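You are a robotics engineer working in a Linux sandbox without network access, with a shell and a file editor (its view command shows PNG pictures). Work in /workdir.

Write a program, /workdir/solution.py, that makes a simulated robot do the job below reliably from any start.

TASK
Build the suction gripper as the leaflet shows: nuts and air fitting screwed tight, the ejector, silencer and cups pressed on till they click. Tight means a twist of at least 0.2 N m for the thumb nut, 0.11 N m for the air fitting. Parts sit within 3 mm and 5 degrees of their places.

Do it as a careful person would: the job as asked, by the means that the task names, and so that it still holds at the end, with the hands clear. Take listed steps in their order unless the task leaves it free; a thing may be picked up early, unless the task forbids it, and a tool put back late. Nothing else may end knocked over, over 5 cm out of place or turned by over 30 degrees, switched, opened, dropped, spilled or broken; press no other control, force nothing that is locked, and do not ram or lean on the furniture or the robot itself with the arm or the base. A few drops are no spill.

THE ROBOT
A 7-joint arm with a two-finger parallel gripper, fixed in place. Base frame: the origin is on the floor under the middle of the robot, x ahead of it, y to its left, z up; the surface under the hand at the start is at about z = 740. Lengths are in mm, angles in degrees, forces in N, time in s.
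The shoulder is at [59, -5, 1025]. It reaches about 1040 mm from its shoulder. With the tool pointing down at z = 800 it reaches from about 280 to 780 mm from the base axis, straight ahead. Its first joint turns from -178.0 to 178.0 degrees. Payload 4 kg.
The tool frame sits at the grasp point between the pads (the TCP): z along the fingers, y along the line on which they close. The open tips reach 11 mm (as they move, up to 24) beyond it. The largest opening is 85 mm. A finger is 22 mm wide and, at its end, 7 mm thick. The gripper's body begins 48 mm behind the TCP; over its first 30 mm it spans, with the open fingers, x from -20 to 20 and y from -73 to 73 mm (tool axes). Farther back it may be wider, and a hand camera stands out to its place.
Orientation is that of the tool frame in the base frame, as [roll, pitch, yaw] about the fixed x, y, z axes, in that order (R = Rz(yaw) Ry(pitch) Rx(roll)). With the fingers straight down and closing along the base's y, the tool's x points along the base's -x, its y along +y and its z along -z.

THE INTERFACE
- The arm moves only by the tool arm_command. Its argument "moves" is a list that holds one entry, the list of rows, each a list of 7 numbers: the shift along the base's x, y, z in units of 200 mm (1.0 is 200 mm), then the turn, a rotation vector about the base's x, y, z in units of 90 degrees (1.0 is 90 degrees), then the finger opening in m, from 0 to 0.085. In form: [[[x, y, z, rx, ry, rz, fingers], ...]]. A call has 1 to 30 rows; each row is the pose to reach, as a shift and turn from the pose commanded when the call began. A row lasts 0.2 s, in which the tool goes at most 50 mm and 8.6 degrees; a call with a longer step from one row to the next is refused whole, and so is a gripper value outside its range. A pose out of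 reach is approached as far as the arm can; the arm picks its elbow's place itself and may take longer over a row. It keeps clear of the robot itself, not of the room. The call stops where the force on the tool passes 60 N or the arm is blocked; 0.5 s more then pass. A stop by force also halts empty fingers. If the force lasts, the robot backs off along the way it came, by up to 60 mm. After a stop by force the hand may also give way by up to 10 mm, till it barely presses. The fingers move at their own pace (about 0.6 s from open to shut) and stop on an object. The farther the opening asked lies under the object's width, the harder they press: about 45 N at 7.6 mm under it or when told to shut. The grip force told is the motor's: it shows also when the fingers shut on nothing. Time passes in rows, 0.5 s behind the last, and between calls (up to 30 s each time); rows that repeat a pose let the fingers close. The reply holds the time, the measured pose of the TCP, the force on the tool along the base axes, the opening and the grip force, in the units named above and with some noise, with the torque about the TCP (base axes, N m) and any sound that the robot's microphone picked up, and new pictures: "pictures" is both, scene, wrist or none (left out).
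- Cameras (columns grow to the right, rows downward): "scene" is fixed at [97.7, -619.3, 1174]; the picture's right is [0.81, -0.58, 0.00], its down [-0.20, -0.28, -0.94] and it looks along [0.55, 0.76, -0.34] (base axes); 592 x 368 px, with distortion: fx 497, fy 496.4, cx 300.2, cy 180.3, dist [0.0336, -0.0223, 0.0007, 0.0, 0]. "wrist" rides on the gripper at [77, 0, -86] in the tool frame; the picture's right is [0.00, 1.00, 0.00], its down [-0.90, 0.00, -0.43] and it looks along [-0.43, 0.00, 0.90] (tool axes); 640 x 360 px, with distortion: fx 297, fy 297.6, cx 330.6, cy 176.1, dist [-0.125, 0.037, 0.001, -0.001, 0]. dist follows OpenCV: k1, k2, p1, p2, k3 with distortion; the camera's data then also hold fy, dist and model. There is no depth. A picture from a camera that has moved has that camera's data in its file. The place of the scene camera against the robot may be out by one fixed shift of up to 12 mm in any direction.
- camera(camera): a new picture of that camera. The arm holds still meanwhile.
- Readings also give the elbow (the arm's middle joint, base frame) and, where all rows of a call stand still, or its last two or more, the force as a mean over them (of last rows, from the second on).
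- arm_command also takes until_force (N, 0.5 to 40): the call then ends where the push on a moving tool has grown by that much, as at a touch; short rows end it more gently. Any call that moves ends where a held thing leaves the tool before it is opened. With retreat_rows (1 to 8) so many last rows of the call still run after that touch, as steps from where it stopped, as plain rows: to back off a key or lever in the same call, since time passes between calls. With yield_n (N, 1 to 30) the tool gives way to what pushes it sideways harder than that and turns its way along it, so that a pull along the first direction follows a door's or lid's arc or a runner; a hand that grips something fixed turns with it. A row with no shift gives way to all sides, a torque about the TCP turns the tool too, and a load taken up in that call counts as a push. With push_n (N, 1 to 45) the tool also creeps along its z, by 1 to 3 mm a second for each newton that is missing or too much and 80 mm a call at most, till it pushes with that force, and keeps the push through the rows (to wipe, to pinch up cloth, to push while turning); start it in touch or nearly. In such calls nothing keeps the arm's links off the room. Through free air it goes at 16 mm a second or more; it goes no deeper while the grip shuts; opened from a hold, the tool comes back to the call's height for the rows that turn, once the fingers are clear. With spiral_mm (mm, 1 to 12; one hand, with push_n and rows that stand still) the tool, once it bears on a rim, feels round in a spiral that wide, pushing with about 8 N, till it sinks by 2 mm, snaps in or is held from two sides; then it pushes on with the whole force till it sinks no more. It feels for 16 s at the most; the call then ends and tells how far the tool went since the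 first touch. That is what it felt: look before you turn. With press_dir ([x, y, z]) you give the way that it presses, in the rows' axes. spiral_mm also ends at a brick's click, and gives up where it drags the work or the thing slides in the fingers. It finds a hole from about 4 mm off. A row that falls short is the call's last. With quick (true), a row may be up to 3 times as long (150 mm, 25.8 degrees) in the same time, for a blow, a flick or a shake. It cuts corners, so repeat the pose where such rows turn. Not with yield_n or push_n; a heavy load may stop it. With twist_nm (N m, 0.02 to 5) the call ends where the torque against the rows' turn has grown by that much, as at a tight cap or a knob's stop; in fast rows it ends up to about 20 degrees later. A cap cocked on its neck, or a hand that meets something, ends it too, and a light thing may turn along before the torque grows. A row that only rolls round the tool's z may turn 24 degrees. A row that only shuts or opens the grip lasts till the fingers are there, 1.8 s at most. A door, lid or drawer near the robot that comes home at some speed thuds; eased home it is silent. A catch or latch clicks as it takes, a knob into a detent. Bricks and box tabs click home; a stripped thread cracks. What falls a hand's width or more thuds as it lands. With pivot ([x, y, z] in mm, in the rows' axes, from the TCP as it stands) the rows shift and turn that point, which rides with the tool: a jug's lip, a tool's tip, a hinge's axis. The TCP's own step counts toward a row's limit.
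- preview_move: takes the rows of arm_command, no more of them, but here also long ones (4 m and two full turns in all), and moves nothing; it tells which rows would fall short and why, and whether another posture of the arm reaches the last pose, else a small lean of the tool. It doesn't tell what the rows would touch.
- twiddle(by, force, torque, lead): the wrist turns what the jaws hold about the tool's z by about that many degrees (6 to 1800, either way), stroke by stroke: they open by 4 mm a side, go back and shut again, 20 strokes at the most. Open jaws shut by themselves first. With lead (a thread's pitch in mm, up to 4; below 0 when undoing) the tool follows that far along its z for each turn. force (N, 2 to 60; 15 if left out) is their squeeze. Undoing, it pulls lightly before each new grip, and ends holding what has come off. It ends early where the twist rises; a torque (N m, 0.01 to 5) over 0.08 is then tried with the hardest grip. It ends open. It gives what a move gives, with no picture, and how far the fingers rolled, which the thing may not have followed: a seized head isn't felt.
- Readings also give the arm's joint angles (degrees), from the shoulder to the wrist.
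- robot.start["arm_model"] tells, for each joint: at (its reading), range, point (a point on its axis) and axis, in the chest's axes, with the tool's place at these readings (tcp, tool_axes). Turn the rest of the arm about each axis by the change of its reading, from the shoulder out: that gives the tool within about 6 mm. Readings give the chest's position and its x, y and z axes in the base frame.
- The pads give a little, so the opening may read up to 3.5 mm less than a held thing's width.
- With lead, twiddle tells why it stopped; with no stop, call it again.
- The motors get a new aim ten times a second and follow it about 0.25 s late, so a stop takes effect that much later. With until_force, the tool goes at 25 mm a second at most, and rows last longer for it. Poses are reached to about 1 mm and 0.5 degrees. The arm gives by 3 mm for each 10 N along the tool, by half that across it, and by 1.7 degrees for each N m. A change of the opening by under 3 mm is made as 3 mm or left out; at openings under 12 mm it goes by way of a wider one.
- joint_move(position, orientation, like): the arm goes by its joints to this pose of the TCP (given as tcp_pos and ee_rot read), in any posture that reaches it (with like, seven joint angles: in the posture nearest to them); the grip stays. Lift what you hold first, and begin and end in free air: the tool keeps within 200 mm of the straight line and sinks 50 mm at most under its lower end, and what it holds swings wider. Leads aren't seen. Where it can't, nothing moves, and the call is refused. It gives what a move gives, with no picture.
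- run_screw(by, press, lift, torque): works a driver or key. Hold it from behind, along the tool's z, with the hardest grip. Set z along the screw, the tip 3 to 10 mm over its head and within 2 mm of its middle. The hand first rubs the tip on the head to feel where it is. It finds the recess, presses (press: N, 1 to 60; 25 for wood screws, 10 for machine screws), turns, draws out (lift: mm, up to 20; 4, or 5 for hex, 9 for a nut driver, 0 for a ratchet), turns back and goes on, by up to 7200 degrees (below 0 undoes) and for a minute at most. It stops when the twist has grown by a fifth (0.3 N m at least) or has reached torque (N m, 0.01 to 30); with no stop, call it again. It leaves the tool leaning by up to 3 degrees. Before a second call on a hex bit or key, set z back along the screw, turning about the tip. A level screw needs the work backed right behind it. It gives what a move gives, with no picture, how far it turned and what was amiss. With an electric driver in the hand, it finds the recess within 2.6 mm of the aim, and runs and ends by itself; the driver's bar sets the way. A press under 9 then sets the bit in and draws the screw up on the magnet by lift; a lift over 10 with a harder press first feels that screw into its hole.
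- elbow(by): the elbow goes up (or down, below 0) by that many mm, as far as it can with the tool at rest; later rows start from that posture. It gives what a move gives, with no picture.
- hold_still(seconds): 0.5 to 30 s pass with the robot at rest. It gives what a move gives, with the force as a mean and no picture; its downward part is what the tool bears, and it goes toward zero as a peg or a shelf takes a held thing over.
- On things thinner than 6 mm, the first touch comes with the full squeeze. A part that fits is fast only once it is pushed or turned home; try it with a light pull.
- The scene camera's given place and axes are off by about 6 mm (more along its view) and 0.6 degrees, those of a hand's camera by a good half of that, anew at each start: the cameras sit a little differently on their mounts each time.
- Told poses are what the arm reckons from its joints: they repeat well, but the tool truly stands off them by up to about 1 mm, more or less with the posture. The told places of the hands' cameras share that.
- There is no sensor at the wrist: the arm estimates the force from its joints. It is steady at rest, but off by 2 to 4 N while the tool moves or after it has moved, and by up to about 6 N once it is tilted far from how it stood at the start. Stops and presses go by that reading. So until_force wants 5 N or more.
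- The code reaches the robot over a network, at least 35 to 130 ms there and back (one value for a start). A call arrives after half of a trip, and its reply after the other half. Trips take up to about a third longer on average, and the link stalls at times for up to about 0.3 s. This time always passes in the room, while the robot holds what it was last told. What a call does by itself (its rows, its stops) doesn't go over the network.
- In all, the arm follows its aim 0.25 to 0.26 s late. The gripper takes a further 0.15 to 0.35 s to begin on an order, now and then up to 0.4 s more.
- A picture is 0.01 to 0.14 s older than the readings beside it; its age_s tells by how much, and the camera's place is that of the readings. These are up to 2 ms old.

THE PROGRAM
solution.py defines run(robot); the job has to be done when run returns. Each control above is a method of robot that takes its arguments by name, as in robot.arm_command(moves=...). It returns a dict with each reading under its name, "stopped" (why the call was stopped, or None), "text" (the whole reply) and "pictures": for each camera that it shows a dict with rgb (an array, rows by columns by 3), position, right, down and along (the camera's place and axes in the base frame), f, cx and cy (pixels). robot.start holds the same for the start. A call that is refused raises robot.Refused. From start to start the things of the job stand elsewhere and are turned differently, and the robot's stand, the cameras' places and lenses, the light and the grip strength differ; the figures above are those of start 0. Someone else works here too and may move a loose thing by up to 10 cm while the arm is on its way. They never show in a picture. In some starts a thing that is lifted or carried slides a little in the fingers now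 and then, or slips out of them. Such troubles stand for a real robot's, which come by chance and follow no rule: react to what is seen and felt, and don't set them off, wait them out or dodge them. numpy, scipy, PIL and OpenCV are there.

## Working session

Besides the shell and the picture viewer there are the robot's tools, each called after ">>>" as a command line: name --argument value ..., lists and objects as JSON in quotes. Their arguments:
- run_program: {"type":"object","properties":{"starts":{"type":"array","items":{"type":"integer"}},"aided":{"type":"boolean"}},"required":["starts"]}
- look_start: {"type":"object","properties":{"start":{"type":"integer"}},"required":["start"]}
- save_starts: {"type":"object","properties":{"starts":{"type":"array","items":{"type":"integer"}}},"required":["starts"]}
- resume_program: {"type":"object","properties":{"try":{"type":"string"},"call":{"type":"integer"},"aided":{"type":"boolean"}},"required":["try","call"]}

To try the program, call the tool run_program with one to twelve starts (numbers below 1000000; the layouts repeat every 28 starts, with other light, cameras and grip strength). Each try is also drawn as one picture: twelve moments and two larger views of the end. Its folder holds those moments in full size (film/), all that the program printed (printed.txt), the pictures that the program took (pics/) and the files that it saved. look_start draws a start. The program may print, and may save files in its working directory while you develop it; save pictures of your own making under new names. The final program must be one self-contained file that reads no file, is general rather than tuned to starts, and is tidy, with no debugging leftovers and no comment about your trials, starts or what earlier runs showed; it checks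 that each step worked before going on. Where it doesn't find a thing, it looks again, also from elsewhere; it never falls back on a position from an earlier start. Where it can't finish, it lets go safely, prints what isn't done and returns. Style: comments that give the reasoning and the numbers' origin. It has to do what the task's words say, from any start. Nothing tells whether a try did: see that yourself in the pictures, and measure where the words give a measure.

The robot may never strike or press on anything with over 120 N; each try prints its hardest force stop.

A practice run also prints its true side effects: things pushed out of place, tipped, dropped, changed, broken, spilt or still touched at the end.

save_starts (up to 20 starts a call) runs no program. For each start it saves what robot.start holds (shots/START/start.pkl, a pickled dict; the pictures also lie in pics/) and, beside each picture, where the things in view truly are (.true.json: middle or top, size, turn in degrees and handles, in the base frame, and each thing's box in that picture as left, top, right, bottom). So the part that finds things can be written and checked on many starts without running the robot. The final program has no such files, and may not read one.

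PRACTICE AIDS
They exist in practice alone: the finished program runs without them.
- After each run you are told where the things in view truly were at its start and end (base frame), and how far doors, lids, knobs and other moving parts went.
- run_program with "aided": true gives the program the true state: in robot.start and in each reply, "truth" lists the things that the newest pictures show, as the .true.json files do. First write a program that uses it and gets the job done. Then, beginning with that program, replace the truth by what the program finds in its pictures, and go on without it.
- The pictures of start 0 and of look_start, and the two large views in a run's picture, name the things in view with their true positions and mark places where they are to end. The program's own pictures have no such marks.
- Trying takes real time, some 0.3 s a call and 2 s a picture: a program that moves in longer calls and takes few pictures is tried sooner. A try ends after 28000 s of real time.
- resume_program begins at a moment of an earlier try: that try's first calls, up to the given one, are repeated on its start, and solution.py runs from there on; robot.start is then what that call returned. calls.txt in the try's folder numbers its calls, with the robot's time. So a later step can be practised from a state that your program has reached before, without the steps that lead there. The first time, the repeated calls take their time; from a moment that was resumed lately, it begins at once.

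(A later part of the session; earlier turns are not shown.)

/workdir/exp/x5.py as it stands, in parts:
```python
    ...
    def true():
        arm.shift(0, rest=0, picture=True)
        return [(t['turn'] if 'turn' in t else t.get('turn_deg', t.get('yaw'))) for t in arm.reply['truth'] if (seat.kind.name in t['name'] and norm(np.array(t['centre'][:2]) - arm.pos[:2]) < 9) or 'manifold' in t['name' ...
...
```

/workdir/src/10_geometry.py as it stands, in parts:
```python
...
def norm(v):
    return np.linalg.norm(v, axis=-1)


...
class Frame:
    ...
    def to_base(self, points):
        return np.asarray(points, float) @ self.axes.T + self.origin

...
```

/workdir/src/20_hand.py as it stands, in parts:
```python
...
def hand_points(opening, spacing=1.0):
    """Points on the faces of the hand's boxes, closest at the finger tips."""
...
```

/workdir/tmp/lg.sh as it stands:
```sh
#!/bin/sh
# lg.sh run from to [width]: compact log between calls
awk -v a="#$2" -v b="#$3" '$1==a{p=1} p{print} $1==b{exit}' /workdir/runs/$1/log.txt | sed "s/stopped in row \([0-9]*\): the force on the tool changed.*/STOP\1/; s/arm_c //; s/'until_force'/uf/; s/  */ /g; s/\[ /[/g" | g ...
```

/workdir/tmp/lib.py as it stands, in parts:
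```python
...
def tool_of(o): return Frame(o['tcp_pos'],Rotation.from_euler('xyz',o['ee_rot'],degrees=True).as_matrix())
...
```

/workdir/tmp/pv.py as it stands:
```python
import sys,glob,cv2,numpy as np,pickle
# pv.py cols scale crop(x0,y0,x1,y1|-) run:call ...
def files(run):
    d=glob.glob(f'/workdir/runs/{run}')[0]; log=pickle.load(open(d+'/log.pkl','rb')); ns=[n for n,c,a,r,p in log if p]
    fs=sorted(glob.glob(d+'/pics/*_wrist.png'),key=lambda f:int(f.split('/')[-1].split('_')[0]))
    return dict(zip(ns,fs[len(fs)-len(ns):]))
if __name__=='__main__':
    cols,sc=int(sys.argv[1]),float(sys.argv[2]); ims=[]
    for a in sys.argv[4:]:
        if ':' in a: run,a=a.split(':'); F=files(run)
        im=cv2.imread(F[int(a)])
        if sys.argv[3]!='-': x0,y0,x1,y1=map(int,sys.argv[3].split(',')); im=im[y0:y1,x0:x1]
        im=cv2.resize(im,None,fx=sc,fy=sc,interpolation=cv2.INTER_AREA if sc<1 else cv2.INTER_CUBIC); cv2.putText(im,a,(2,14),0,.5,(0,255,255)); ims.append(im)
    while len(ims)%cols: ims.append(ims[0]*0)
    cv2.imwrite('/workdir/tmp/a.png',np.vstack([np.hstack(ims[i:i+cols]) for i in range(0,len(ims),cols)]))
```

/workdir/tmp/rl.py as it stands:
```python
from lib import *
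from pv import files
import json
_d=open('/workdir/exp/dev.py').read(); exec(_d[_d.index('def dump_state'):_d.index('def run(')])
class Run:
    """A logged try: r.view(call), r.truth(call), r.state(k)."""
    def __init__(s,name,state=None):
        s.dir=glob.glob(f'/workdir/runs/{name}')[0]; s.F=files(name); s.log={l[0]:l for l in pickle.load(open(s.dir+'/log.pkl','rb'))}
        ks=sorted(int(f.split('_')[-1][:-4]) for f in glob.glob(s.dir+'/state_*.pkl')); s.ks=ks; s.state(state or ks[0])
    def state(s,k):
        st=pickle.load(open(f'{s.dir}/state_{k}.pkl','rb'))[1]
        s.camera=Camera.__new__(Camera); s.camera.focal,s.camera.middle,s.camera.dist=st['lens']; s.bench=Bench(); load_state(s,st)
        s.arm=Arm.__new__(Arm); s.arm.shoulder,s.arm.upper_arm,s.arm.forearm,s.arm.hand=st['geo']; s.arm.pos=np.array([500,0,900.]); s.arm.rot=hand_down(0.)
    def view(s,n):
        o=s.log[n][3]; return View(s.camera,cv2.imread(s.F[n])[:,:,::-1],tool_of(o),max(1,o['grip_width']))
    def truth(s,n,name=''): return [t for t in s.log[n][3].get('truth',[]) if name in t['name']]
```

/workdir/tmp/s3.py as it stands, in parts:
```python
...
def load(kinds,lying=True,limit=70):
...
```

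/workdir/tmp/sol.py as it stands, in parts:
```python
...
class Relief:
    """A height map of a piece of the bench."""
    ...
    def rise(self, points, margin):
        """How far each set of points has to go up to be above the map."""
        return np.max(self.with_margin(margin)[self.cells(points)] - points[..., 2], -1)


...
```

>>> run_program --starts '[127,128,121,124,132,138,133,130,137,135,123,117]'

```text
start 127: the program ran to its end; ended at 1566 s after 410 calls; force stops 0; side effects: none; picture: runs/021_start127/film.png
truly, at the start (base frame, mm): gripper manifold middle [719.0, 99.0, 778.0], turned 171.0 degrees; bronze filter middle [727.0, 234.0, 757.0], turned 176.0 degrees; cup stem middle [498.0, 303.0, 779.0], turned 70.0 degrees; bronze filter middle [795.0, 209.0, 757.0], turned -54.0 degrees; cup stem middle [538.0, 252.0, 779.0], turned 52.0 degrees; bronze filter middle [689.0, 223.0, 757.0], turned 116.0 degrees; cup stem middle [795.0, 419.0, 779.0], turned 31.0 degrees; bronze filter middle [451.0, 365.0, 748.0], turned 63.0 degrees; cup stem middle [506.0, 434.0, 779.0], turned 152.0 degrees; clamp plate middle [543.0, 130.0, 770.0], turned -90.0 degrees; thumb nut middle [710.0, 392.0, 757.0], turned 38.0 degrees; thumb nut middle [569.0, 413.0, 757.0], turned -124.0 degrees; air fitting middle [611.0, -17.0, 761.0], turned -59.0 degrees; ejector cartridge middle [472.0, -11.0, 754.0], turned -138.0 degrees; silencer middle [637.0, -91.0, 762.0], turned 176.0 degrees; suction cup middle [879.0, -163.0, 755.0], turned -176.0 degrees
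truly, at the end (base frame, mm): gripper manifold middle [678.0, 112.0, 778.0], turned 147.0 degrees; cup stem middle [648.0, 126.0, 807.0], turned 45.0 degrees; cup stem middle [676.0, 169.0, 807.0], turned -8.0 degrees; cup stem middle [730.0, 134.0, 807.0], turned 129.0 degrees; clamp plate middle [688.0, 131.0, 804.0], turned 147.0 degrees; thumb nut middle [624.0, 173.0, 805.0], turned 14.0 degrees; thumb nut middle [755.0, 87.0, 805.0], turned -148.0 degrees; air fitting middle [621.0, 99.0, 796.0], turned -99.0 degrees; ejector cartridge middle [688.0, 55.0, 794.0], turned 41.0 degrees; silencer middle [688.0, 56.0, 827.0], turned 90.0 degrees; suction cup middle [676.0, 169.0, 842.0], turned -153.0 degrees; suction cup middle [702.0, 91.0, 842.0], turned -2.0 degrees; suction cup middle [648.0, 126.0, 842.0], turned -73.0 degrees; suction cup middle [730.0, 134.0, 842.0], turned -14.0 degrees; suction gripper kit board middle [658.0, 130.0, 749.0], turned -90.0 degrees
The suction gripper is built.
seats 17 real 2337

start 128: the program ran to its end; ended at 1488 s after 390 calls; force stops 0; side effects: none; picture: runs/021_start128/film.png
truly, at the start (base frame, mm): gripper manifold middle [743.0, 20.0, 778.0], turned -91.0 degrees; bronze filter middle [750.0, 147.0, 757.0], turned 173.0 degrees; cup stem middle [587.0, 358.0, 769.0], turned -12.0 degrees; bronze filter middle [652.0, 227.0, 757.0], turned 153.0 degrees; cup stem middle [807.0, 167.0, 779.0], turned -168.0 degrees; bronze filter middle [581.0, 148.0, 757.0], turned -177.0 degrees; cup stem middle [769.0, 289.0, 779.0], turned -38.0 degrees; bronze filter middle [622.0, 314.0, 757.0], turned 88.0 degrees; cup stem middle [539.0, 353.0, 769.0], turned 91.0 degrees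; clamp plate middle [526.0, 29.0, 770.0], turned -78.0 degrees; thumb nut middle [732.0, 233.0, 757.0], turned -74.0 degrees; thumb nut middle [486.0, 323.0, 753.0], turned -149.0 degrees; air fitting middle [643.0, -136.0, 761.0], turned 11.0 degrees; ejector cartridge middle [797.0, -266.0, 761.0], turned 2.0 degrees; silencer middle [813.0, -191.0, 761.0], turned 162.0 degrees; suction cup middle [573.0, -103.0, 765.0], turned -174.0 degrees
truly, at the end (base frame, mm): gripper manifold middle [706.0, 19.0, 778.0], turned -92.0 degrees; cup stem middle [712.0, 51.0, 807.0], turned -13.0 degrees; cup stem middle [658.0, -12.0, 807.0], turned -170.0 degrees; cup stem middle [660.0, 52.0, 807.0], turned -37.0 degrees; cup stem middle [710.0, -13.0, 807.0], turned 91.0 degrees; clamp plate middle [684.0, 20.0, 804.0], turned -92.0 degrees; thumb nut middle [687.0, 98.0, 805.0], turned -93.0 degrees; thumb nut middle [682.0, -58.0, 805.0], turned 137.0 degrees; air fitting middle [747.0, -22.0, 796.0], turned 174.0 degrees; ejector cartridge middle [749.0, 58.0, 793.0], turned -169.0 degrees; silencer middle [749.0, 58.0, 827.0], turned 169.0 degrees; suction cup middle [660.0, 52.0, 842.0], turned -84.0 degrees; suction cup middle [712.0, 51.0, 842.0], turned -102.0 degrees; suction cup middle [658.0, -12.0, 842.0], turned -140.0 degrees; suction cup middle [710.0, -13.0, 842.0], turned 127.0 degrees; suction gripper kit board middle [658.0, 30.0, 749.0], turned -90.0 degrees
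The suction gripper is built.
seats 17 real 2193

start 121: the program ran to its end; ended at 1539 s after 403 calls; force stops 0; side effects: none; picture: runs/021_start121/film.png
truly, at the start (base frame, mm): gripper manifold middle [604.0, 130.0, 778.0], turned -90.0 degrees; bronze filter middle [652.0, 450.0, 747.0], turned -82.0 degrees; cup stem middle [716.0, 197.0, 779.0], turned -121.0 degrees; bronze filter middle [698.0, 426.0, 757.0], turned -21.0 degrees; cup stem middle [517.0, 494.0, 749.0], turned 36.0 degrees; bronze filter middle [645.0, 343.0, 757.0], turned 176.0 degrees; cup stem middle [599.0, 465.0, 766.0], turned 3.0 degrees; bronze filter middle [434.0, 392.0, 757.0], turned 72.0 degrees; cup stem middle [710.0, 299.0, 779.0], turned -66.0 degrees; clamp plate middle [399.0, 106.0, 767.0], turned -88.0 degrees; thumb nut middle [512.0, 122.0, 757.0], turned -75.0 degrees; thumb nut middle [516.0, 367.0, 757.0], turned -105.0 degrees; air fitting middle [413.0, -80.0, 761.0], turned -152.0 degrees; ejector cartridge middle [691.0, -144.0, 761.0], turned -34.0 degrees; silencer middle [470.0, -131.0, 762.0], turned -29.0 degrees; suction cup middle [641.0, -136.0, 765.0], turned 26.0 degrees
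truly, at the end (base frame, mm): gripper manifold middle [604.0, 130.0, 778.0], turned -91.0 degrees; cup stem middle [610.0, 162.0, 807.0], turned -122.0 degrees; cup stem middle [557.0, 99.0, 807.0], turned -8.0 degrees; cup stem middle [558.0, 163.0, 807.0], turned 53.0 degrees; cup stem middle [609.0, 98.0, 807.0], turned -67.0 degrees; clamp plate middle [583.0, 130.0, 804.0], turned -91.0 degrees; thumb nut middle [582.0, 53.0, 805.0], turned -99.0 degrees; thumb nut middle [585.0, 209.0, 805.0], turned -128.0 degrees; air fitting middle [646.0, 90.0, 796.0], turned 170.0 degrees; ejector cartridge middle [647.0, 170.0, 794.0], turned 153.0 degrees; silencer middle [647.0, 170.0, 827.0], turned -165.0 degrees; suction cup middle [558.0, 163.0, 842.0], turned 117.0 degrees; suction cup middle [557.0, 99.0, 842.0], turned -139.0 degrees; suction cup middle [609.0, 98.0, 842.0], turned -32.0 degrees; suction cup middle [610.0, 162.0, 842.0], turned -173.0 degrees; suction gripper kit board middle [558.0, 130.0, 749.0], turned -90.0 degrees
The suction gripper is built.
seats 17 real 2356

start 124: the program ran to its end; ended at 1714 s after 467 calls; force stops 0; side effects: none; picture: runs/021_start124/film.png
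truly, at the start (base frame, mm): gripper manifold middle [554.0, 130.0, 778.0], turned -90.0 degrees; bronze filter middle [660.0, 388.0, 757.0], turned 175.0 degrees; cup stem middle [530.0, 4.0, 779.0], turned 148.0 degrees; bronze filter middle [563.0, 453.0, 748.0], turned -180.0 degrees; cup stem middle [346.0, 409.0, 779.0], turned -10.0 degrees; bronze filter middle [420.0, 452.0, 747.0], turned -48.0 degrees; cup stem middle [497.0, 494.0, 749.0], turned 22.0 degrees; bronze filter middle [328.0, 307.0, 748.0], turned -90.0 degrees; cup stem middle [472.0, 335.0, 779.0], turned -6.0 degrees; clamp plate middle [393.0, 130.0, 770.0], turned -90.0 degrees; thumb nut middle [569.0, 363.0, 757.0], turned 104.0 degrees; thumb nut middle [662.0, 307.0, 757.0], turned 159.0 degrees; air fitting middle [466.0, 125.0, 761.0], turned 51.0 degrees; ejector cartridge middle [663.0, 133.0, 761.0], turned 138.0 degrees; silencer middle [310.0, -9.0, 752.0], turned -150.0 degrees; suction cup middle [384.0, -62.0, 765.0], turned -52.0 degrees
truly, at the end (base frame, mm): gripper manifold middle [555.0, 130.0, 778.0], turned -91.0 degrees; cup stem middle [508.0, 163.0, 807.0], turned 162.0 degrees; cup stem middle [507.0, 99.0, 807.0], turned 10.0 degrees; cup stem middle [560.0, 163.0, 807.0], turned -6.0 degrees; clamp plate middle [534.0, 131.0, 804.0], turned 89.0 degrees; thumb nut middle [535.0, 209.0, 805.0], turned 86.0 degrees; thumb nut middle [533.0, 53.0, 805.0], turned 137.0 degrees; air fitting middle [597.0, 90.0, 796.0], turned 102.0 degrees; ejector cartridge middle [597.0, 170.0, 794.0], turned 170.0 degrees; silencer middle [598.0, 170.0, 827.0], turned -104.0 degrees; suction cup middle [508.0, 163.0, 842.0], turned 38.0 degrees; suction cup middle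 [507.0, 99.0, 842.0], turned -175.0 degrees; suction cup middle [560.0, 163.0, 842.0], turned -112.0 degrees; suction cup middle [559.0, 99.0, 842.0], turned 94.0 degrees; suction gripper kit board middle [508.0, 130.0, 749.0], turned -90.0 degrees; suction gripper leaflet middle [837.0, 128.0, 873.0], turned -80.0 degrees
The suction gripper is built.
seats 17 real 2451 #160 the hand met something; #197 s now the measured one; #288 s now the measured one

start 132: the program ran to its end; ended at 1451 s after 361 calls; force stops 0; side effects: none; picture: runs/021_start132/film.png
truly, at the start (base frame, mm): gripper manifold middle [644.0, 14.0, 778.0], turned -93.0 degrees; bronze filter middle [659.0, 328.0, 757.0], turned -95.0 degrees; cup stem middle [608.0, 365.0, 767.0], turned 174.0 degrees; bronze filter middle [676.0, 290.0, 757.0], turned 68.0 degrees; cup stem middle [514.0, 226.0, 779.0], turned 155.0 degrees; bronze filter middle [451.0, 229.0, 757.0], turned 143.0 degrees; cup stem middle [497.0, 307.0, 779.0], turned -34.0 degrees; bronze filter middle [541.0, 314.0, 757.0], turned 29.0 degrees; cup stem middle [446.0, 296.0, 779.0], turned 147.0 degrees; clamp plate middle [472.0, 18.0, 770.0], turned 65.0 degrees; thumb nut middle [641.0, 236.0, 757.0], turned -172.0 degrees; thumb nut middle [404.0, 180.0, 757.0], turned 98.0 degrees; air fitting middle [686.0, -145.0, 761.0], turned 113.0 degrees; ejector cartridge middle [707.0, -228.0, 761.0], turned 73.0 degrees; silencer middle [503.0, -213.0, 761.0], turned -13.0 degrees; suction cup middle [376.0, -150.0, 755.0], turned -77.0 degrees
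truly, at the end (base frame, mm): gripper manifold middle [645.0, 15.0, 778.0], turned -94.0 degrees; cup stem middle [600.0, 50.0, 807.0], turned 50.0 degrees; cup stem middle [596.0, -14.0, 807.0], turned 154.0 degrees; cup stem middle [648.0, -17.0, 807.0], turned -34.0 degrees; cup stem middle [652.0, 47.0, 807.0], turned 146.0 degrees; clamp plate middle [625.0, 16.0, 804.0], turned -94.0 degrees; thumb nut middle [629.0, 94.0, 805.0], turned 166.0 degrees; thumb nut middle [619.0, -62.0, 805.0], turned 75.0 degrees; air fitting middle [685.0, -28.0, 796.0], turned 161.0 degrees; ejector cartridge middle [689.0, 52.0, 794.0], turned 12.0 degrees; silencer middle [689.0, 52.0, 827.0], turned 18.0 degrees; suction cup middle [596.0, -14.0, 842.0], turned 28.0 degrees; suction cup middle [652.0, 47.0, 842.0], turned -127.0 degrees; suction cup middle [600.0, 50.0, 842.0], turned -93.0 degrees; suction cup middle [648.0, -17.0, 842.0], turned -151.0 degrees; suction gripper kit board middle [558.0, 30.0, 749.0], turned -90.0 degrees
The suction gripper is built.
seats 17 real 2122

start 138: the program ran to its end; ended at 1410 s after 354 calls; force stops 0; side effects: none; picture: runs/021_start138/film.png
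truly, at the start (base frame, mm): gripper manifold middle [604.0, 30.0, 778.0], turned -90.0 degrees; bronze filter middle [717.0, 7.0, 757.0], turned -160.0 degrees; cup stem middle [697.0, 63.0, 779.0], turned 11.0 degrees; bronze filter middle [509.0, 255.0, 757.0], turned 4.0 degrees; cup stem middle [720.0, 114.0, 779.0], turned 105.0 degrees; bronze filter middle [398.0, 289.0, 757.0], turned 109.0 degrees; cup stem middle [694.0, -38.0, 779.0], turned -93.0 degrees; bronze filter middle [631.0, 207.0, 757.0], turned 66.0 degrees; cup stem middle [639.0, 259.0, 779.0], turned -15.0 degrees; clamp plate middle [437.0, 54.0, 770.0], turned 70.0 degrees; thumb nut middle [467.0, 292.0, 757.0], turned 77.0 degrees; thumb nut middle [559.0, 308.0, 757.0], turned -163.0 degrees; air fitting middle [648.0, -98.0, 761.0], turned -39.0 degrees; ejector cartridge middle [441.0, -163.0, 761.0], turned -102.0 degrees; silencer middle [561.0, -242.0, 761.0], turned -26.0 degrees; suction cup middle [532.0, -191.0, 765.0], turned -92.0 degrees
truly, at the end (base frame, mm): gripper manifold middle [604.0, 30.0, 778.0], turned -91.0 degrees; cup stem middle [558.0, 63.0, 807.0], turned 9.0 degrees; cup stem middle [557.0, -1.0, 807.0], turned 103.0 degrees; cup stem middle [609.0, -2.0, 807.0], turned -94.0 degrees; cup stem middle [610.0, 62.0, 807.0], turned -16.0 degrees; clamp plate middle [583.0, 30.0, 804.0], turned 89.0 degrees; thumb nut middle [585.0, 108.0, 805.0], turned 53.0 degrees; thumb nut middle [582.0, -48.0, 805.0], turned 174.0 degrees; air fitting middle [646.0, -11.0, 796.0], turned -13.0 degrees; ejector cartridge middle [647.0, 69.0, 793.0], turned -4.0 degrees; silencer middle [647.0, 69.0, 827.0], turned -155.0 degrees; suction cup middle [609.0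, -2.0, 842.0], turned -77.0 degrees; suction cup middle [610.0, 62.0, 842.0], turned 24.0 degrees; suction cup middle [558.0, 63.0, 842.0], turned -35.0 degrees; suction cup middle [557.0, -1.0, 842.0], turned -135.0 degrees; suction gripper kit board middle [558.0, 30.0, 749.0], turned -90.0 degrees
The suction gripper is built.
seats 17 real 2099

start 133: the program ran to its end; ended at 1535 s after 400 calls; force stops 0; side effects: none; picture: runs/021_start133/film.png
truly, at the start (base frame, mm): gripper manifold middle [604.0, 180.0, 778.0], turned -90.0 degrees; bronze filter middle [720.0, 384.0, 757.0], turned 141.0 degrees; cup stem middle [508.0, 397.0, 779.0], turned -10.0 degrees; bronze filter middle [673.0, 449.0, 757.0], turned 66.0 degrees; cup stem middle [482.0, 469.0, 779.0], turned 71.0 degrees; bronze filter middle [731.0, 471.0, 748.0], turned 91.0 degrees; cup stem middle [380.0, 157.0, 769.0], turned 93.0 degrees; bronze filter middle [706.0, 225.0, 757.0], turned -8.0 degrees; cup stem middle [652.0, 396.0, 779.0], turned -134.0 degrees; clamp plate middle [456.0, 144.0, 770.0], turned 89.0 degrees; thumb nut middle [618.0, 489.0, 757.0], turned -116.0 degrees; thumb nut middle [424.0, 393.0, 757.0], turned -77.0 degrees; air fitting middle [738.0, -97.0, 751.0], turned 83.0 degrees; ejector cartridge middle [484.0, -28.0, 761.0], turned 12.0 degrees; silencer middle [430.0, -61.0, 761.0], turned 160.0 degrees; suction cup middle [711.0, 129.0, 765.0], turned 166.0 degrees
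truly, at the end (base frame, mm): gripper manifold middle [605.0, 180.0, 778.0], turned -91.0 degrees; cup stem middle [558.0, 213.0, 807.0], turned -10.0 degrees; cup stem middle [610.0, 212.0, 807.0], turned 71.0 degrees; cup stem middle [609.0, 148.0, 807.0], turned 92.0 degrees; cup stem middle [557.0, 149.0, 807.0], turned -135.0 degrees; clamp plate middle [583.0, 181.0, 804.0], turned 89.0 degrees; thumb nut middle [582.0, 103.0, 805.0], turned -139.0 degrees; thumb nut middle [585.0, 259.0, 805.0], turned -106.0 degrees; air fitting middle [646.0, 140.0, 796.0], turned 142.0 degrees; ejector cartridge middle [647.0, 220.0, 793.0], turned -154.0 degrees; silencer middle [647.0, 220.0, 827.0], turned 172.0 degrees; suction cup middle [557.0, 149.0, 842.0], turned 31.0 degrees; suction cup middle [609.0, 148.0, 842.0], turned 141.0 degrees; suction cup middle [610.0, 212.0, 842.0], turned 22.0 degrees; suction cup middle [558.0, 213.0, 842.0], turned 67.0 degrees; suction gripper kit board middle [558.0, 180.0, 749.0], turned -90.0 degrees
The suction gripper is built.
seats 17 real 2301

start 130: the program ran to its end; ended at 1477 s after 372 calls; force stops 0; side effects: none; picture: runs/021_start130/film.png
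truly, at the start (base frame, mm): gripper manifold middle [654.0, 30.0, 778.0], turned -90.0 degrees; bronze filter middle [689.0, 228.0, 757.0], turned -137.0 degrees; cup stem middle [459.0, 327.0, 779.0], turned -67.0 degrees; bronze filter middle [561.0, -8.0, 757.0], turned -180.0 degrees; cup stem middle [639.0, 261.0, 779.0], turned -178.0 degrees; bronze filter middle [428.0, 64.0, 747.0], turned 141.0 degrees; cup stem middle [747.0, 283.0, 779.0], turned -74.0 degrees; bronze filter middle [605.0, 302.0, 757.0], turned 39.0 degrees; cup stem middle [757.0, 19.0, 779.0], turned 87.0 degrees; clamp plate middle [493.0, 30.0, 770.0], turned -90.0 degrees; thumb nut middle [562.0, 350.0, 749.0], turned 92.0 degrees; thumb nut middle [506.0, 291.0, 757.0], turned -170.0 degrees; air fitting middle [575.0, -275.0, 761.0], turned 70.0 degrees; ejector cartridge middle [587.0, -221.0, 761.0], turned 66.0 degrees; silencer middle [649.0, -239.0, 761.0], turned -9.0 degrees; suction cup middle [513.0, -144.0, 765.0], turned 144.0 degrees
truly, at the end (base frame, mm): gripper manifold middle [654.0, 30.0, 778.0], turned -91.0 degrees; cup stem middle [659.0, -2.0, 807.0], turned -67.0 degrees; cup stem middle [660.0, 63.0, 807.0], turned -179.0 degrees; cup stem middle [607.0, -1.0, 807.0], turned -75.0 degrees; cup stem middle [608.0, 63.0, 807.0], turned 101.0 degrees; clamp plate middle [634.0, 31.0, 804.0], turned 89.0 degrees; thumb nut middle [633.0, -47.0, 805.0], turned 57.0 degrees; thumb nut middle [634.0, 109.0, 805.0], turned 168.0 degrees; air fitting middle [696.0, -10.0, 796.0], turned -179.0 degrees; ejector cartridge middle [697.0, 70.0, 794.0], turned 15.0 degrees; silencer middle [697.0, 70.0, 827.0], turned -56.0 degrees; suction cup middle [660.0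, 63.0, 842.0], turned -96.0 degrees; suction cup middle [607.0, -1.0, 842.0], turned -33.0 degrees; suction cup middle [608.0, 63.0, 842.0], turned -113.0 degrees; suction cup middle [659.0, -2.0, 842.0], turned -46.0 degrees; suction gripper kit board middle [608.0, 30.0, 749.0], turned -90.0 degrees
The suction gripper is built.
seats 17 real 2187

start 137: the program ran to its end; ended at 1689 s after 452 calls; force stops 0; side effects: none; picture: runs/021_start137/film.png
truly, at the start (base frame, mm): gripper manifold middle [604.0, -20.0, 778.0], turned -90.0 degrees; bronze filter middle [448.0, 270.0, 757.0], turned 103.0 degrees; cup stem middle [700.0, 71.0, 779.0], turned 70.0 degrees; bronze filter middle [702.0, 251.0, 757.0], turned -90.0 degrees; cup stem middle [551.0, 173.0, 779.0], turned 150.0 degrees; bronze filter middle [644.0, 304.0, 748.0], turned 163.0 degrees; cup stem middle [704.0, -69.0, 779.0], turned 157.0 degrees; bronze filter middle [431.0, 221.0, 757.0], turned 72.0 degrees; cup stem middle [616.0, 220.0, 779.0], turned 6.0 degrees; clamp plate middle [443.0, -20.0, 770.0], turned -90.0 degrees; thumb nut middle [673.0, 171.0, 757.0], turned -173.0 degrees; thumb nut middle [496.0, 228.0, 757.0], turned 173.0 degrees; air fitting middle [743.0, -140.0, 751.0], turned -151.0 degrees; ejector cartridge middle [428.0, -264.0, 761.0], turned 68.0 degrees; silencer middle [451.0, -147.0, 761.0], turned 66.0 degrees; suction cup middle [602.0, -269.0, 765.0], turned 24.0 degrees
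truly, at the end (base frame, mm): gripper manifold middle [604.0, -19.0, 778.0], turned -91.0 degrees; cup stem middle [558.0, 14.0, 807.0], turned 53.0 degrees; cup stem middle [557.0, -50.0, 807.0], turned 149.0 degrees; cup stem middle [609.0, -51.0, 807.0], turned 156.0 degrees; cup stem middle [610.0, 13.0, 807.0], turned 4.0 degrees; clamp plate middle [583.0, -18.0, 804.0], turned -91.0 degrees; thumb nut middle [585.0, 59.0, 805.0], turned -99.0 degrees; thumb nut middle [582.0, -97.0, 805.0], turned 150.0 degrees; air fitting middle [645.0, -60.0, 796.0], turned 129.0 degrees; ejector cartridge middle [647.0, 20.0, 794.0], turned 38.0 degrees; silencer middle [647.0, 20.0, 827.0], turned 22.0 degrees; suction cup middle [609.0, -51.0, 842.0], turned 55.0 degrees; suction cup middle [557.0, -50.0, 842.0], turned -124.0 degrees; suction cup middle [558.0, 14.0, 842.0], turned 0.0 degrees; suction cup middle [610.0, 13.0, 842.0], turned 87.0 degrees; suction gripper kit board middle [558.0, -20.0, 749.0], turned -90.0 degrees
The suction gripper is built.
seats 17 real 2500 #134 s now the measured one; #217 does not find its seat

start 135: the program ran to its end; ended at 1553 s after 399 calls; force stops 0; side effects: none; picture: runs/021_start135/film.png
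truly, at the start (base frame, mm): gripper manifold middle [654.0, 80.0, 778.0], turned -90.0 degrees; bronze filter middle [614.0, 285.0, 757.0], turned -155.0 degrees; cup stem middle [639.0, 367.0, 779.0], turned -69.0 degrees; bronze filter middle [563.0, 266.0, 757.0], turned 23.0 degrees; cup stem middle [554.0, 108.0, 779.0], turned -130.0 degrees; bronze filter middle [708.0, 363.0, 757.0], turned -38.0 degrees; cup stem middle [750.0, 259.0, 779.0], turned 84.0 degrees; bronze filter middle [427.0, 310.0, 747.0], turned -113.0 degrees; cup stem middle [465.0, 237.0, 779.0], turned -34.0 degrees; clamp plate middle [471.0, 89.0, 770.0], turned -87.0 degrees; thumb nut middle [673.0, 309.0, 757.0], turned 90.0 degrees; thumb nut middle [549.0, 163.0, 757.0], turned -39.0 degrees; air fitting middle [664.0, -207.0, 761.0], turned 136.0 degrees; ejector cartridge middle [749.0, 133.0, 761.0], turned -163.0 degrees; silencer middle [840.0, -210.0, 752.0], turned 166.0 degrees; suction cup middle [597.0, -194.0, 765.0], turned 103.0 degrees
truly, at the end (base frame, mm): gripper manifold middle [655.0, 81.0, 778.0], turned -91.0 degrees; cup stem middle [608.0, 114.0, 807.0], turned -70.0 degrees; cup stem middle [660.0, 113.0, 807.0], turned -130.0 degrees; cup stem middle [607.0, 50.0, 807.0], turned 83.0 degrees; cup stem middle [659.0, 49.0, 807.0], turned -35.0 degrees; clamp plate middle [633.0, 82.0, 804.0], turned -91.0 degrees; thumb nut middle [633.0, 3.0, 805.0], turned 73.0 degrees; thumb nut middle [635.0, 159.0, 805.0], turned -62.0 degrees; air fitting middle [696.0, 40.0, 796.0], turned 143.0 degrees; ejector cartridge middle [697.0, 120.0, 794.0], turned -26.0 degrees; silencer middle [697.0, 120.0, 827.0], turned -148.0 degrees; suction cup middle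 [660.0, 113.0, 842.0], turned -137.0 degrees; suction cup middle [607.0, 50.0, 842.0], turned -133.0 degrees; suction cup middle [659.0, 49.0, 842.0], turned -88.0 degrees; suction cup middle [608.0, 114.0, 842.0], turned 157.0 degrees; suction gripper kit board middle [608.0, 80.0, 749.0], turned -90.0 degrees
The suction gripper is built.
seats 17 real 2359

start 123: the program ran to its end; ended at 1606 s after 427 calls; force stops 0; side effects: none; picture: runs/021_start123/film.png
truly, at the start (base frame, mm): gripper manifold middle [654.0, -20.0, 778.0], turned -90.0 degrees; bronze filter middle [701.0, 203.0, 757.0], turned 117.0 degrees; cup stem middle [529.0, 105.0, 779.0], turned -19.0 degrees; bronze filter middle [713.0, 299.0, 747.0], turned -18.0 degrees; cup stem middle [760.0, 253.0, 779.0], turned -77.0 degrees; bronze filter middle [607.0, 307.0, 747.0], turned -141.0 degrees; cup stem middle [452.0, 87.0, 779.0], turned 57.0 degrees; bronze filter middle [696.0, 256.0, 757.0], turned 165.0 degrees; cup stem middle [426.0, 165.0, 769.0], turned 110.0 degrees; clamp plate middle [465.0, -40.0, 770.0], turned 95.0 degrees; thumb nut middle [636.0, 223.0, 757.0], turned -2.0 degrees; thumb nut middle [503.0, 234.0, 757.0], turned 160.0 degrees; air fitting middle [660.0, -302.0, 761.0], turned 86.0 degrees; ejector cartridge middle [455.0, -273.0, 761.0], turned 133.0 degrees; silencer middle [586.0, -177.0, 761.0], turned -165.0 degrees; suction cup middle [485.0, -201.0, 765.0], turned -47.0 degrees
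truly, at the end (base frame, mm): gripper manifold middle [654.0, -20.0, 778.0], turned -91.0 degrees; cup stem middle [660.0, 12.0, 807.0], turned -20.0 degrees; cup stem middle [606.0, -51.0, 807.0], turned -144.0 degrees; cup stem middle [659.0, -52.0, 807.0], turned 55.0 degrees; cup stem middle [608.0, 13.0, 807.0], turned 109.0 degrees; clamp plate middle [633.0, -19.0, 804.0], turned 89.0 degrees; thumb nut middle [632.0, -97.0, 805.0], turned -20.0 degrees; thumb nut middle [635.0, 59.0, 805.0], turned 136.0 degrees; air fitting middle [695.0, -61.0, 796.0], turned -37.0 degrees; ejector cartridge middle [697.0, 19.0, 793.0], turned -167.0 degrees; silencer middle [697.0, 19.0, 827.0], turned -16.0 degrees; suction cup middle [660.0, 12.0, 842.0], turned 88.0 degrees; suction cup middle [659.0, -52.0, 842.0], turned 59.0 degrees; suction cup middle [608.0, 13.0, 842.0], turned 80.0 degrees; suction cup middle [606.0, -51.0, 842.0], turned -172.0 degrees; suction gripper kit board middle [608.0, -20.0, 749.0], turned -90.0 degrees
The suction gripper is built.
seats 17 real 2340 #55  hold what they should

start 117: the program ran to its end; ended at 1554 s after 402 calls; force stops 0; side effects: none; picture: runs/021_start117/film.png
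truly, at the start (base frame, mm): gripper manifold middle [654.0, 80.0, 778.0], turned -90.0 degrees; bronze filter middle [563.0, 130.0, 757.0], turned 40.0 degrees; cup stem middle [660.0, 358.0, 779.0], turned 69.0 degrees; bronze filter middle [559.0, 47.0, 757.0], turned -25.0 degrees; cup stem middle [473.0, 370.0, 779.0], turned -33.0 degrees; bronze filter middle [711.0, 299.0, 757.0], turned -80.0 degrees; cup stem middle [772.0, 113.0, 779.0], turned 151.0 degrees; bronze filter middle [591.0, 341.0, 757.0], turned -128.0 degrees; cup stem middle [425.0, 74.0, 769.0], turned -27.0 degrees; clamp plate middle [495.0, 217.0, 770.0], turned 90.0 degrees; thumb nut middle [523.0, 372.0, 757.0], turned 23.0 degrees; thumb nut middle [732.0, 350.0, 757.0], turned -20.0 degrees; air fitting middle [806.0, -165.0, 751.0], turned -41.0 degrees; ejector cartridge middle [583.0, -117.0, 761.0], turned 101.0 degrees; silencer middle [597.0, -73.0, 762.0], turned -46.0 degrees; suction cup middle [713.0, -89.0, 765.0], turned 178.0 degrees
truly, at the end (base frame, mm): gripper manifold middle [654.0, 80.0, 778.0], turned -91.0 degrees; cup stem middle [608.0, 112.0, 807.0], turned 68.0 degrees; cup stem middle [660.0, 112.0, 807.0], turned -35.0 degrees; cup stem middle [607.0, 48.0, 807.0], turned 150.0 degrees; cup stem middle [659.0, 48.0, 807.0], turned -28.0 degrees; clamp plate middle [633.0, 79.0, 804.0], turned 89.0 degrees; thumb nut middle [635.0, 158.0, 805.0], turned -1.0 degrees; thumb nut middle [632.0, 2.0, 805.0], turned -43.0 degrees; air fitting middle [696.0, 39.0, 796.0], turned 146.0 degrees; ejector cartridge middle [697.0, 119.0, 794.0], turned -169.0 degrees; silencer middle [697.0, 119.0, 827.0], turned -6.0 degrees; suction cup middle [607.0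, 48.0, 842.0], turned -4.0 degrees; suction cup middle [608.0, 112.0, 842.0], turned 165.0 degrees; suction cup middle [659.0, 48.0, 842.0], turned -39.0 degrees; suction cup middle [660.0, 112.0, 842.0], turned 176.0 degrees; suction gripper kit board middle [608.0, 80.0, 749.0], turned -90.0 degrees
The suction gripper is built.
seats 17 real 2412 #360  hold what they should
```

```bash
cd /workdir && cp -r src tmp/src_021; for a in "124 160" "124 197" "124 288" "137 134" "137 217" "123 55" "117 360"; do set -- $a; echo "--- $1 $2"; grep -B7 -A14 "^ *#$2 " runs/021_start$1/log.txt | grep "take <\|found\|#$2 \|#$(($2-1)) \|#$(($2-2)) \|!!\|> enter" | sed 's/  */ /g' | cut -c1-170; done; python3 tmp/st.py '021_*' | tail -30
```

```text
--- 124 160
 #158 t461.9 arm_c 9 [403.3 504.9 842.6] F [-0.3 0.3 -0.2] w85.1 g0.1 PIC 
 found 2s <stem [499.1 494.7 749.3] ax[-23 96 -18] s0.26> | gone stem
 > take <stem [499.1 494.7 749.3] ax[-23 96 -18] s0.26> <G2 [501.5 485. 767.5] lean40 yaw104 w12/25 c25.3 d0.0>
 #159 t467.2 arm_c 14 [501.9 485.2 792. ] F [-0.4 -1.2 8.3] w24.9 g0.1 
 #160 t468.5 arm_c 6 {'until_force': 9} [501.1 485.7 790.5] F [ 1.1 -0.7 1.4] w25.3 g0.1 stopped in row 4: the force on the tool changed by as much as was asked; the comm
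 !! take Mishap('the hand met something')
 found 1s <stem [499.2 494.8 749.3] ax[-23 96 -18] s0.26> | gone stem
 > take <stem [499.2 494.8 749.3] ax[-23 96 -18] s0.26> <G2 [494.9 489.5 770.9] lean15 yaw106 w12/25 c25.9 d0.0>
--- 124 197
 #195 t557.6 arm_c 3 [488.4 367.1 810. ] F [-0.5 -0.2 0.8] w12.8 g35.4 
 #196 t560.2 elbow {'by': 300} [488.4 367.1 810.4] F [-1.5 1.5 -0.9] w12.8 g35.8 {'out of reach, approached as far as the arm can': 'row 1'} 
 #197 t561.8 arm_c 16 [504.3 309.3 861.9] F [0.2 1.7 0.4] w0.0 g29.2 PIC stopped in row 5: the held thing left the tool; the commanded pose is now the measured one
 !! hover Mishap('stopped in row 5: the held thing left the tool; the commanded pose is now the measured one')
 found 6s <air fitting [469.7 124.9 760.9] ax[-25 -97 -1] s0.23> | gone air fitting
--- 124 288
 #286 t1144.2 arm_c 1 [466.6 -39.5 778. ] F [ 1. -1.2 -0.4] w21.6 g35.3 
 #287 t1145.5 arm_c 3 [466.5 -39.8 790. ] F [ 2. -1.1 -1.6] w21.6 g35.9 
 #288 t1151.0 arm_c 22 [469.8 -60.7 818.7] F [ 2.8 0.7 -1. ] w0.0 g29.0 stopped in row 22: the held thing left the tool; the commanded pose is now the measured one
 !! put_down Mishap('stopped in row 22: the held thing left the tool; the commanded pose is now the measured one')
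 found 1s <air fitting [451.7 -10.9 760.7] ax[ -6 100 -3] s0.46> | gone
--- 137 134
 > take <stem [699.8 70.9 778.6] ax[ 0 0 100] s0.58> <G0 [699.8 70.9 797.9] lean0 yaw-15 w12/25 c0.0 d0.0>
 #132 t396.4 arm_c 1 [699.7 70.8 798.3] F [-4. 1.9 0.1] w13.0 g38.8 
 #133 t397.6 arm_c 3 [699.9 70.7 809.8] F [-1.6 -0.9 -0.5] w13.0 g39.2 
 #134 t399.3 arm_c 13 [698.2 70.1 861.9] F [-1.1 2. 0.9] w0.0 g27.9 PIC stopped in row 4: the held thing left the tool; the commanded pose is now the measured one
 !! hover Mishap('stopped in row 4: the held thing left the tool; the commanded pose is now the measured one')
 found 12s | gone
--- 137 217
 #215 t594.7 arm_c 2 [581.9 56. 841. ] F [-2.9 0.2 -1.9] w27.4 g39.1 
 #216 t595.7 arm_c 2 [583.5 55.5 840.7] F [-3.9 1.4 -3.7] w27.4 g39.3 
 #217 t597.4 arm_c 12 {'until_force': 6} [583.4 55.6 839.7] F [-4.9 1.4 -2.5] w27.4 g38.7 stopped in row 5: the force on the tool changed by as much as was asked; the com
 !! enter Mishap('the part does not find its seat')
--- 123 55
 found 4s <thumb nut [635.2 223.1 757. ] ax[ 0 0 100] s0.45> <filter [695.5 256.5 756.8] ax[ 0 0 100] s0.54> <filter [712.6 299.2 746.9] ax[ 0 0 100] s0.51> <silencer [76
 > take <filter [695.5 256.5 756.8] ax[ 0 0 100] s0.54> <G0 [695.5 256.5 780.3] lean0 yaw-60 w15/28 c0.8 d0.0>
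 #53 t180.0 arm_c 5 {'until_force': 9} [695.5 256.5 786.5] F [ 0.7 0.2 -0.1] w28.4 g0.1 
 #54 t181.8 arm_c 6 {'until_force': 8} [695.8 256.6 780.7] F [ 1.4 0.5 -0.1] w28.4 g0.0 
 #55 t183.0 arm_c 1 [695.8 256.7 780.8] F [ 1.4 0.4 -0. ] w0.0 g27.2 
 !! take Mishap('the fingers do not hold what they should')
 found 4s <thumb nut [635. 223.2 757. ] ax[ 0 0 100] s0.43> <filter [670. 212.1 756.8] ax[ 0 0 100] s0.59> <filter [712.4 298.9 746.9] ax[ 0 0 100] s0.53> <silencer [760.
--- 117 360
 found 2s <cup [713.3 -89.7 765.3] ax[ 0 0 100] s0.52> | gone cup
 > take <cup [713.3 -89.7 765.3] ax[ 0 0 100] s0.52> <G0 [713.3 -89.7 785.7] lean0 yaw-105 w32/45 c0.0 d0.0>
 #358 t1432.5 arm_c 5 {'until_force': 9} [713.4 -89.8 791.4] F [-1.8 -1. 1.9] w45.1 g0.1 
 #359 t1434.1 arm_c 5 {'until_force': 8} [713.4 -90.2 785.6] F [-1.1 -0.6 1.6] w45.1 g0.1 
 #360 t1436.0 arm_c 1 [713.4 -90.1 785.7] F [-1.1 -0.6 1.6] w0.0 g25.6 
 !! take Mishap('the fingers do not hold what they should')
 found 3s | gone cup
depth air fitting: 1.8 2.2 2.2 1.1 2.4 2.4 2.5 2.1 2.2 2.4 2.3 2.5
depth cup: 7.8 7.9 8.0 8.1 7.4 7.8 7.0 7.8 7.6 8.2 6.9 8.2 7.9 7.9 7.5 7.3 7.6 7.5 7.7 7.8 7.7 7.8 7.6 8.2 8.1 8.1 8.0 8.4 9.1 7.7 9.1 7.2 7.6 8.4 7.5 8.6 7.7 8.6 7.6 7.8 7.5 8.8 7.5 7.8 7.6 7.7 7.9 7.5
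depth ejector: 14.7 15.0 14.7 14.5 15.1 14.9 15.1 15.1 15.0 15.0 15.3 15.4
depth filter: 5.0 4.9 4.8 4.5 4.9 5.3 4.6 4.4 4.7 4.6 4.9 4.7 4.3 4.3 4.4 4.0 4.7 4.1 4.0 4.4 4.0 4.8 4.5 5.0 4.7 4.5 4.7 4.6 4.8 4.7 4.3 4.3 4.1 4.7 4.3 4.4 4.4 4.2 4.7 4.3 4.4 4.4 4.9 4.8 4.3 3.9 4.6 4.6
depth fit_plate: 31.6/46.0 31.3/47.2 31.7/46.6 31.2/46.6 31.5/46.7 32.0/46.6 31.5/46.6 31.6/46.9 31.5/46.4 31.6/46.5 31.4/46.4 31.6/46.3
depth silencer: 7.8 7.9 7.9 7.9 8.0 7.5 7.9 7.9 8.0 8.1 7.9 8.0
depth stem: 9.5 9.3 9.7 9.2 9.6 9.9 9.4 9.5 9.4 9.3 9.3 9.5 9.8 9.8 9.3 9.6 9.4 9.7 9.9 9.3 9.5 9.4 9.5 9.5 9.5 9.7 9.2 9.3 9.1 9.5 9.5 9.5 9.6 9.6 9.5 9.5 9.5 9.6 9.6 9.4 9.4 9.0 9.7 9.6 9.6 9.4 9.6 9.5
depth thumb nut: 1.4 1.4 1.2 1.3 1.3 1.1 1.4 1.5 1.5 1.2 1.1 1.2 1.6 1.4 1.1 1.1 1.1 1.2 1.2 1.5 0.1/0.1/-2.0/-0.3/-0.6/-1.3/-1.7/-2.8/-4.5 1.3 1.7 1.3 1.7
show cup: 1.00 .99 .99 .99 1.00 1.00 .99 .99 1.00 1.00 1.00 1.00 1.00 1.00 1.00 1.00 1.00 1.00 1.00 1.00 1.00 1.00 .99 1.00 1.00 .99 .98 .99 1.00 1.00 .99 .99 1.00 1.00 1.00 1.00 1.00 1.00 .99 1.00 1.00 1.00 1.00 1.00 1.00 1.00 1.00 1.00
show ejec: 1.00 1.00 1.00 1.00 1.00 1.00 1.00 1.00 1.00 1.00 .99 1.00
show sile: 1.00 1.00 1.00 1.00 1.00 1.00 1.00 1.00 1.00 1.00 1.00 1.00
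show stem: 1.00 1.00 1.00 1.00 1.00 1.00 1.00 1.00 1.00 1.00 1.00 1.00 1.00 1.00 1.00 1.00 .97 .95 .99 .97 1.00 1.00 1.00 1.00 .99 1.00 .89 1.00 1.00 1.00 .99 1.00 1.00 1.00 1.00 1.00 1.00 1.00 1.00 1.00 1.00 1.00 .99 1.00 1.00 1.00 1.00 1.00
show thum: 1.00 1.00 1.00 1.00 1.00 1.00 1.00 1.00 1.00 1.00 1.00 1.00 1.00 1.00 1.00 1.00 1.00 1.00 1.00 1.00 1.00 1.00 1.00 1.00
snap cup: 22 22 22 18 18 18 18 18 18 18 18 18 18 18 22 18 22 18 18 18 18 22 18 18 18 18 18 18 none 22 none 22 18 18 18 none 22 18 22 18 14 18 18 18 18 18 14 18
snap ejector: 22 18 18 26 22 22 22 26 18 22 22 18
snap silencer: 18 18 18 18 18 18 18 18 18 22 14 18
turn air fitting: 1069 1069 1079 1079 1070 1059 1069 1079 1069 1069 1115 1079
turn thumb nut: 2169 2162 2169 2177 2169 2173 2158 2162 2165 2168 2176 2168 2165 2163 2164 2142 2165 2167 2170 2158 2163 2167 2190 2167
```

```bash
cd /workdir && for d in runs/021_*; do echo -n "$(grep -c "'heard': '[^']*\(snap\|click\)" $d/log.txt) "; done; echo; grep -h "'heard'" runs/021_*/log.txt | grep -o "{'until_force': [0-9]*}\|push_n\|'heard': '[^']*'" | sort | uniq -c; python3 - <<'E'
import json,glob
for f in glob.glob('/workdir/shots/12/pics/*scene.true.json'):
    t=json.load(open(f)); t=t if isinstance(t,list) else t.get('things',t)
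    print([(x['name'],x.get('centre'),x.get('size')) for x in t if not any(k in x['name'] for k in('filter','stem','nut','cup','fitting','silencer','ejector'))])
E
python3 - <<'E'
import sys; sys.path.insert(0,'/workdir/tmp')
from rl import *
r=Run('021_start124',7); b=r.bench; o=r.log[159][3]; T=tool_of(o); P=T.to_base(hand_points(25,1.5))
g=Relief(b,T.origin,(360,360),3,[],[],clutter=True)
print([(m,round(float(g.rise(P,m)),1)) for m in (3,9,12,15,18,21,24)])
r=Run('020_start96',8); b=r.bench; o=r.log[199][3]; T=tool_of(o); P=T.to_base(hand_points(25,1.5))
g=Relief(b,T.origin,(360,360),3,[],[],clutter=True)
print([(m,round(float(g.rise(P,m)),1)) for m in (3,9,12,15,18,21,24)])
E
```

```text
6 6 6 6 6 6 6 6 6 6 6 6 
     72 'heard': 'snap'
     69 push_n
      3 {'until_force': 12}
[('gripper manifold', [554.0, 130.0, 778.0], [190.0, 126.0, 57.0]), ('clamp plate', [393.0, 130.0, 770.0], [184.0, 76.0, 24.0])]
[(3, -26.3), (9, -26.3), (12, -16.7), (15, -15.2), (18, -11.8), (21, 3.1), (24, 4.6)]
[(3, -22.4), (9, -22.4), (12, -22.4), (15, -12.3), (18, -10.8), (21, 1.0), (24, 2.5)]
```

```bash
cd /workdir && cat > tmp/fc.py <<'E'
import pickle,glob,sys,numpy as np
# plain (unguarded) moves that end with a changed force
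for d in sorted(glob.glob('/workdir/runs/'+sys.argv[1])):
    L=pickle.load(open(d+'/log.pkl','rb'))
    for a,b in zip(L,L[1:]):
        if b[1]=='arm_command' and not({'until_force','push_n'}&set(b[2])):
            f0,f1=(np.array(x[3].get('mean force',x[3]['wrist_force'])) for x in (a,b)); rows=np.array(b[2]['moves'][0])
            if np.linalg.norm(f1)>7 and np.linalg.norm(f1-f0)>6 and np.abs(rows[:,:3]).max()*200>13: print(d[-8:],b[0],b[3]['tcp_pos'],f1,b[3]['grip_width'])
E
python3 tmp/fc.py '02[01]_*'
```

```text
_start26 78 [697.4, -42.7, 827.3] [ 2.6 -4.  11.8] 26.5
start123 150 [562.7, -180.1, 810.3] [-0.94  1.83 18.02] 12.8
start124 159 [501.9, 485.2, 792.0] [-0.4 -1.2  8.3] 24.9
```

```bash
cd /workdir && tmp/lg.sh 021_start123 136 166 190 | grep -v "plan_grasp\|in_the_way"
```

```text
 #136 t403.3 3 [425.1 165.3 800.9] F [0.3 -0.3 -1.2] w12.8 g38.5 
> hover stem (-32, -47.5)
 #137 t407.2 14 [606.8 13.1 846.4] F [1.3 -1.2 -0.9] w12.8 g37.8 PIC 
 slab [95. 63.1] 1 [653.9 -19. 788.1] yaw-90.00 tilt0.0 share0.72
< hover ([606.3 13.5 836.7],.)
> enter [606.3 13.5 836.7] (7,12) 6 True
 #138 t408.2 2 [606.1 14. 846.4] F [1.7 -1. 0. ] w12.8 g37.5 
 #139 t412.7 21 {uf: 6} [606.7 13. 827.4] F [1.5 -1.6 1.2] w12.8 g38.0 STOP19
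#140 t413.8 1 [606.7 13. 827.4] F [1.5 -1.4 1.1] w25.6 g0.2 
#141 t415.6 6 [606.2 13.7 872.5] F [0.4 -0.7 -1.2] w25.6 g0.1 PIC 
 [stem 1.00]=== STEP 8 fit stem (32, -47.5)
> fetch stem 0.00
 > choose stem ()
 < choose <stem [759.5 253.1 779. ] ax[0 0 100] s0.60>
 #142 t420.4 16 [732.4 171.3 865.4] F [0.9 -0.5 -0.5] w85.2 g0.1 PIC 
 #143 t422.7 7 [798.3 267.7 862.8] F [1.3 -0.1 -1.5] w85.2 g0.1 PIC 
 #144 t424.9 7 [686.7 298.9 865.7] F [1.7 -0.2 -0.2] w85.2 g0.0 PIC 
 found 2s <stem [759.3 253.5 779. ] ax[0 0 100] s0.60> | gone stem silencer
 #145 t430.5 10 [750.1 256.7 808.7] F [2.9 0.4 0. ] w25.6 g0.1 
 #146 t432.0 5 {uf: 9} [749.5 256.2 794.3] F [2.3 0. 1.2] w25.6 g0.1 
 #147 t433.6 5 {uf: 8} [749.8 256.3 788.6] F [2. -0.3 0.8] w25.6 g0.0 
 #148 t434.8 1 [749.8 256.2 788.9] F [2.1 -0.4 0.8] w12.8 g38.1 
 #149 t435.9 3 [749.5 256.2 801. ] F [1.8 -0.3 -2.4] w12.8 g37.8 
 > put_down
 < plan_put_down <G1 [559.9 -179.4 788.6] lean20 yaw-0 w12/36 c2.4 d0.0>
 #150 t441.4 21 [562.7 -180.1 810.3] F [-0.9 1.8 18. ] w12.8 g37.9 
 #151 t442.6 20 {uf: 6} [561.8 -180.4 810.6] F [1.8 -0.7 0.8] w12.8 g38.1 STOP4
 #152 t443.8 1 [560.7 -180.4 809.7] F [2.1 -0.5 0.1] w36.0 g0.0 
 #153 t445.0 3 [560.5 -180.7 840.2] F [1.6 -0.7 -1.8] w36.0 g0.1 
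 < put_down [571.7 -180.5 801.1]
 #154 t447.1 7 [497.8 -227. 887.5] F [2. -0.5 0. ] w85.2 g0.1 PIC 
 #155 t449.5 8 [625.9 -199.1 874.4] F [1.4 -0.5 -0.1] w85.2 g0.0 PIC 
 #156 t451.9 8 [544.2 -99.1 887.6] F [1.7 -1. -0.1] w85.2 g0.0 PIC 
 found 1s <stem [535.2 -190.8 759.2] ax[-95 -27 -17] s0.34> <silencer [586.2 -174.1 761.9] ax[96 28 -3] s0.41> | gone stem
 #157 t456.1 11 [480.9 -287.6 1053. ] F [0.9 -1.1 -0.5] w85.2 g0.0 PIC 
 #158 t458.9 10 [712.6 -230.3 1039.2] F [1.8 -1. 0.1] w85.2 g0.1 PIC 
 #159 t461.7 10 [569.6 -39.5 1052.1] F [2.5 -0.6 -0.1] w85.2 g0.0 PIC 
 found 7s <cup [665. -193.5 765.1] ax[0 0 100] s0.39> <cup [484.8 -200.6 765.1] ax[0 0 100] s0.36> <stem [535.5 -190. 759.4] ax[-95 -25 -18] s0.22> <silencer [586.3 -174.1 762.5] ax[96 27 -7
 > choose stem ()
 < choose <stem [535.5 -190. 759.4] ax[-95 -25 -18] s0.22>
 #160 t469.6 12 [461. -233.5 845.7] F [1.6 -0.8 -1. ] w85.2 g0.1 PIC 
 #161 t472.0 8 [589.7 -211. 833.4] F [2.2 -0.8 0.1] w85.2 g0.1 PIC 
 #162 t474.4 8 [511.8 -107.3 846.1] F [1.3 -0.3 -0.3] w85.2 g0.1 PIC 
 found 2s <cup [484.6 -200.4 765.1] ax[0 0 100] s0.57> <stem [536.2 -192.6 759.3] ax[-97 -19 -17] s0.38> <silencer [586.3 -174.5 762.1] ax[96 27 -5] s0.39> | gone cup stem silencer
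 #163 t482.5 26 [538. -203.8 800.8] F [2.3 0.6 -0.1] w24.8 g0.1 
 #164 t484.0 5 {uf: 9} [536.8 -199.9 787.3] F [3.3 0.8 0.1] w24.8 g0.1 
 #165 t485.6 5 {uf: 8} [536.2 -198.6 782.3] F [1.7 -0.1 -0.6] w25.2 g0.2 
 #166 t486.8 1 [536.6 -198.5 784.5] F [1.4 1.1 2.1] w12.8 g38.1 
```

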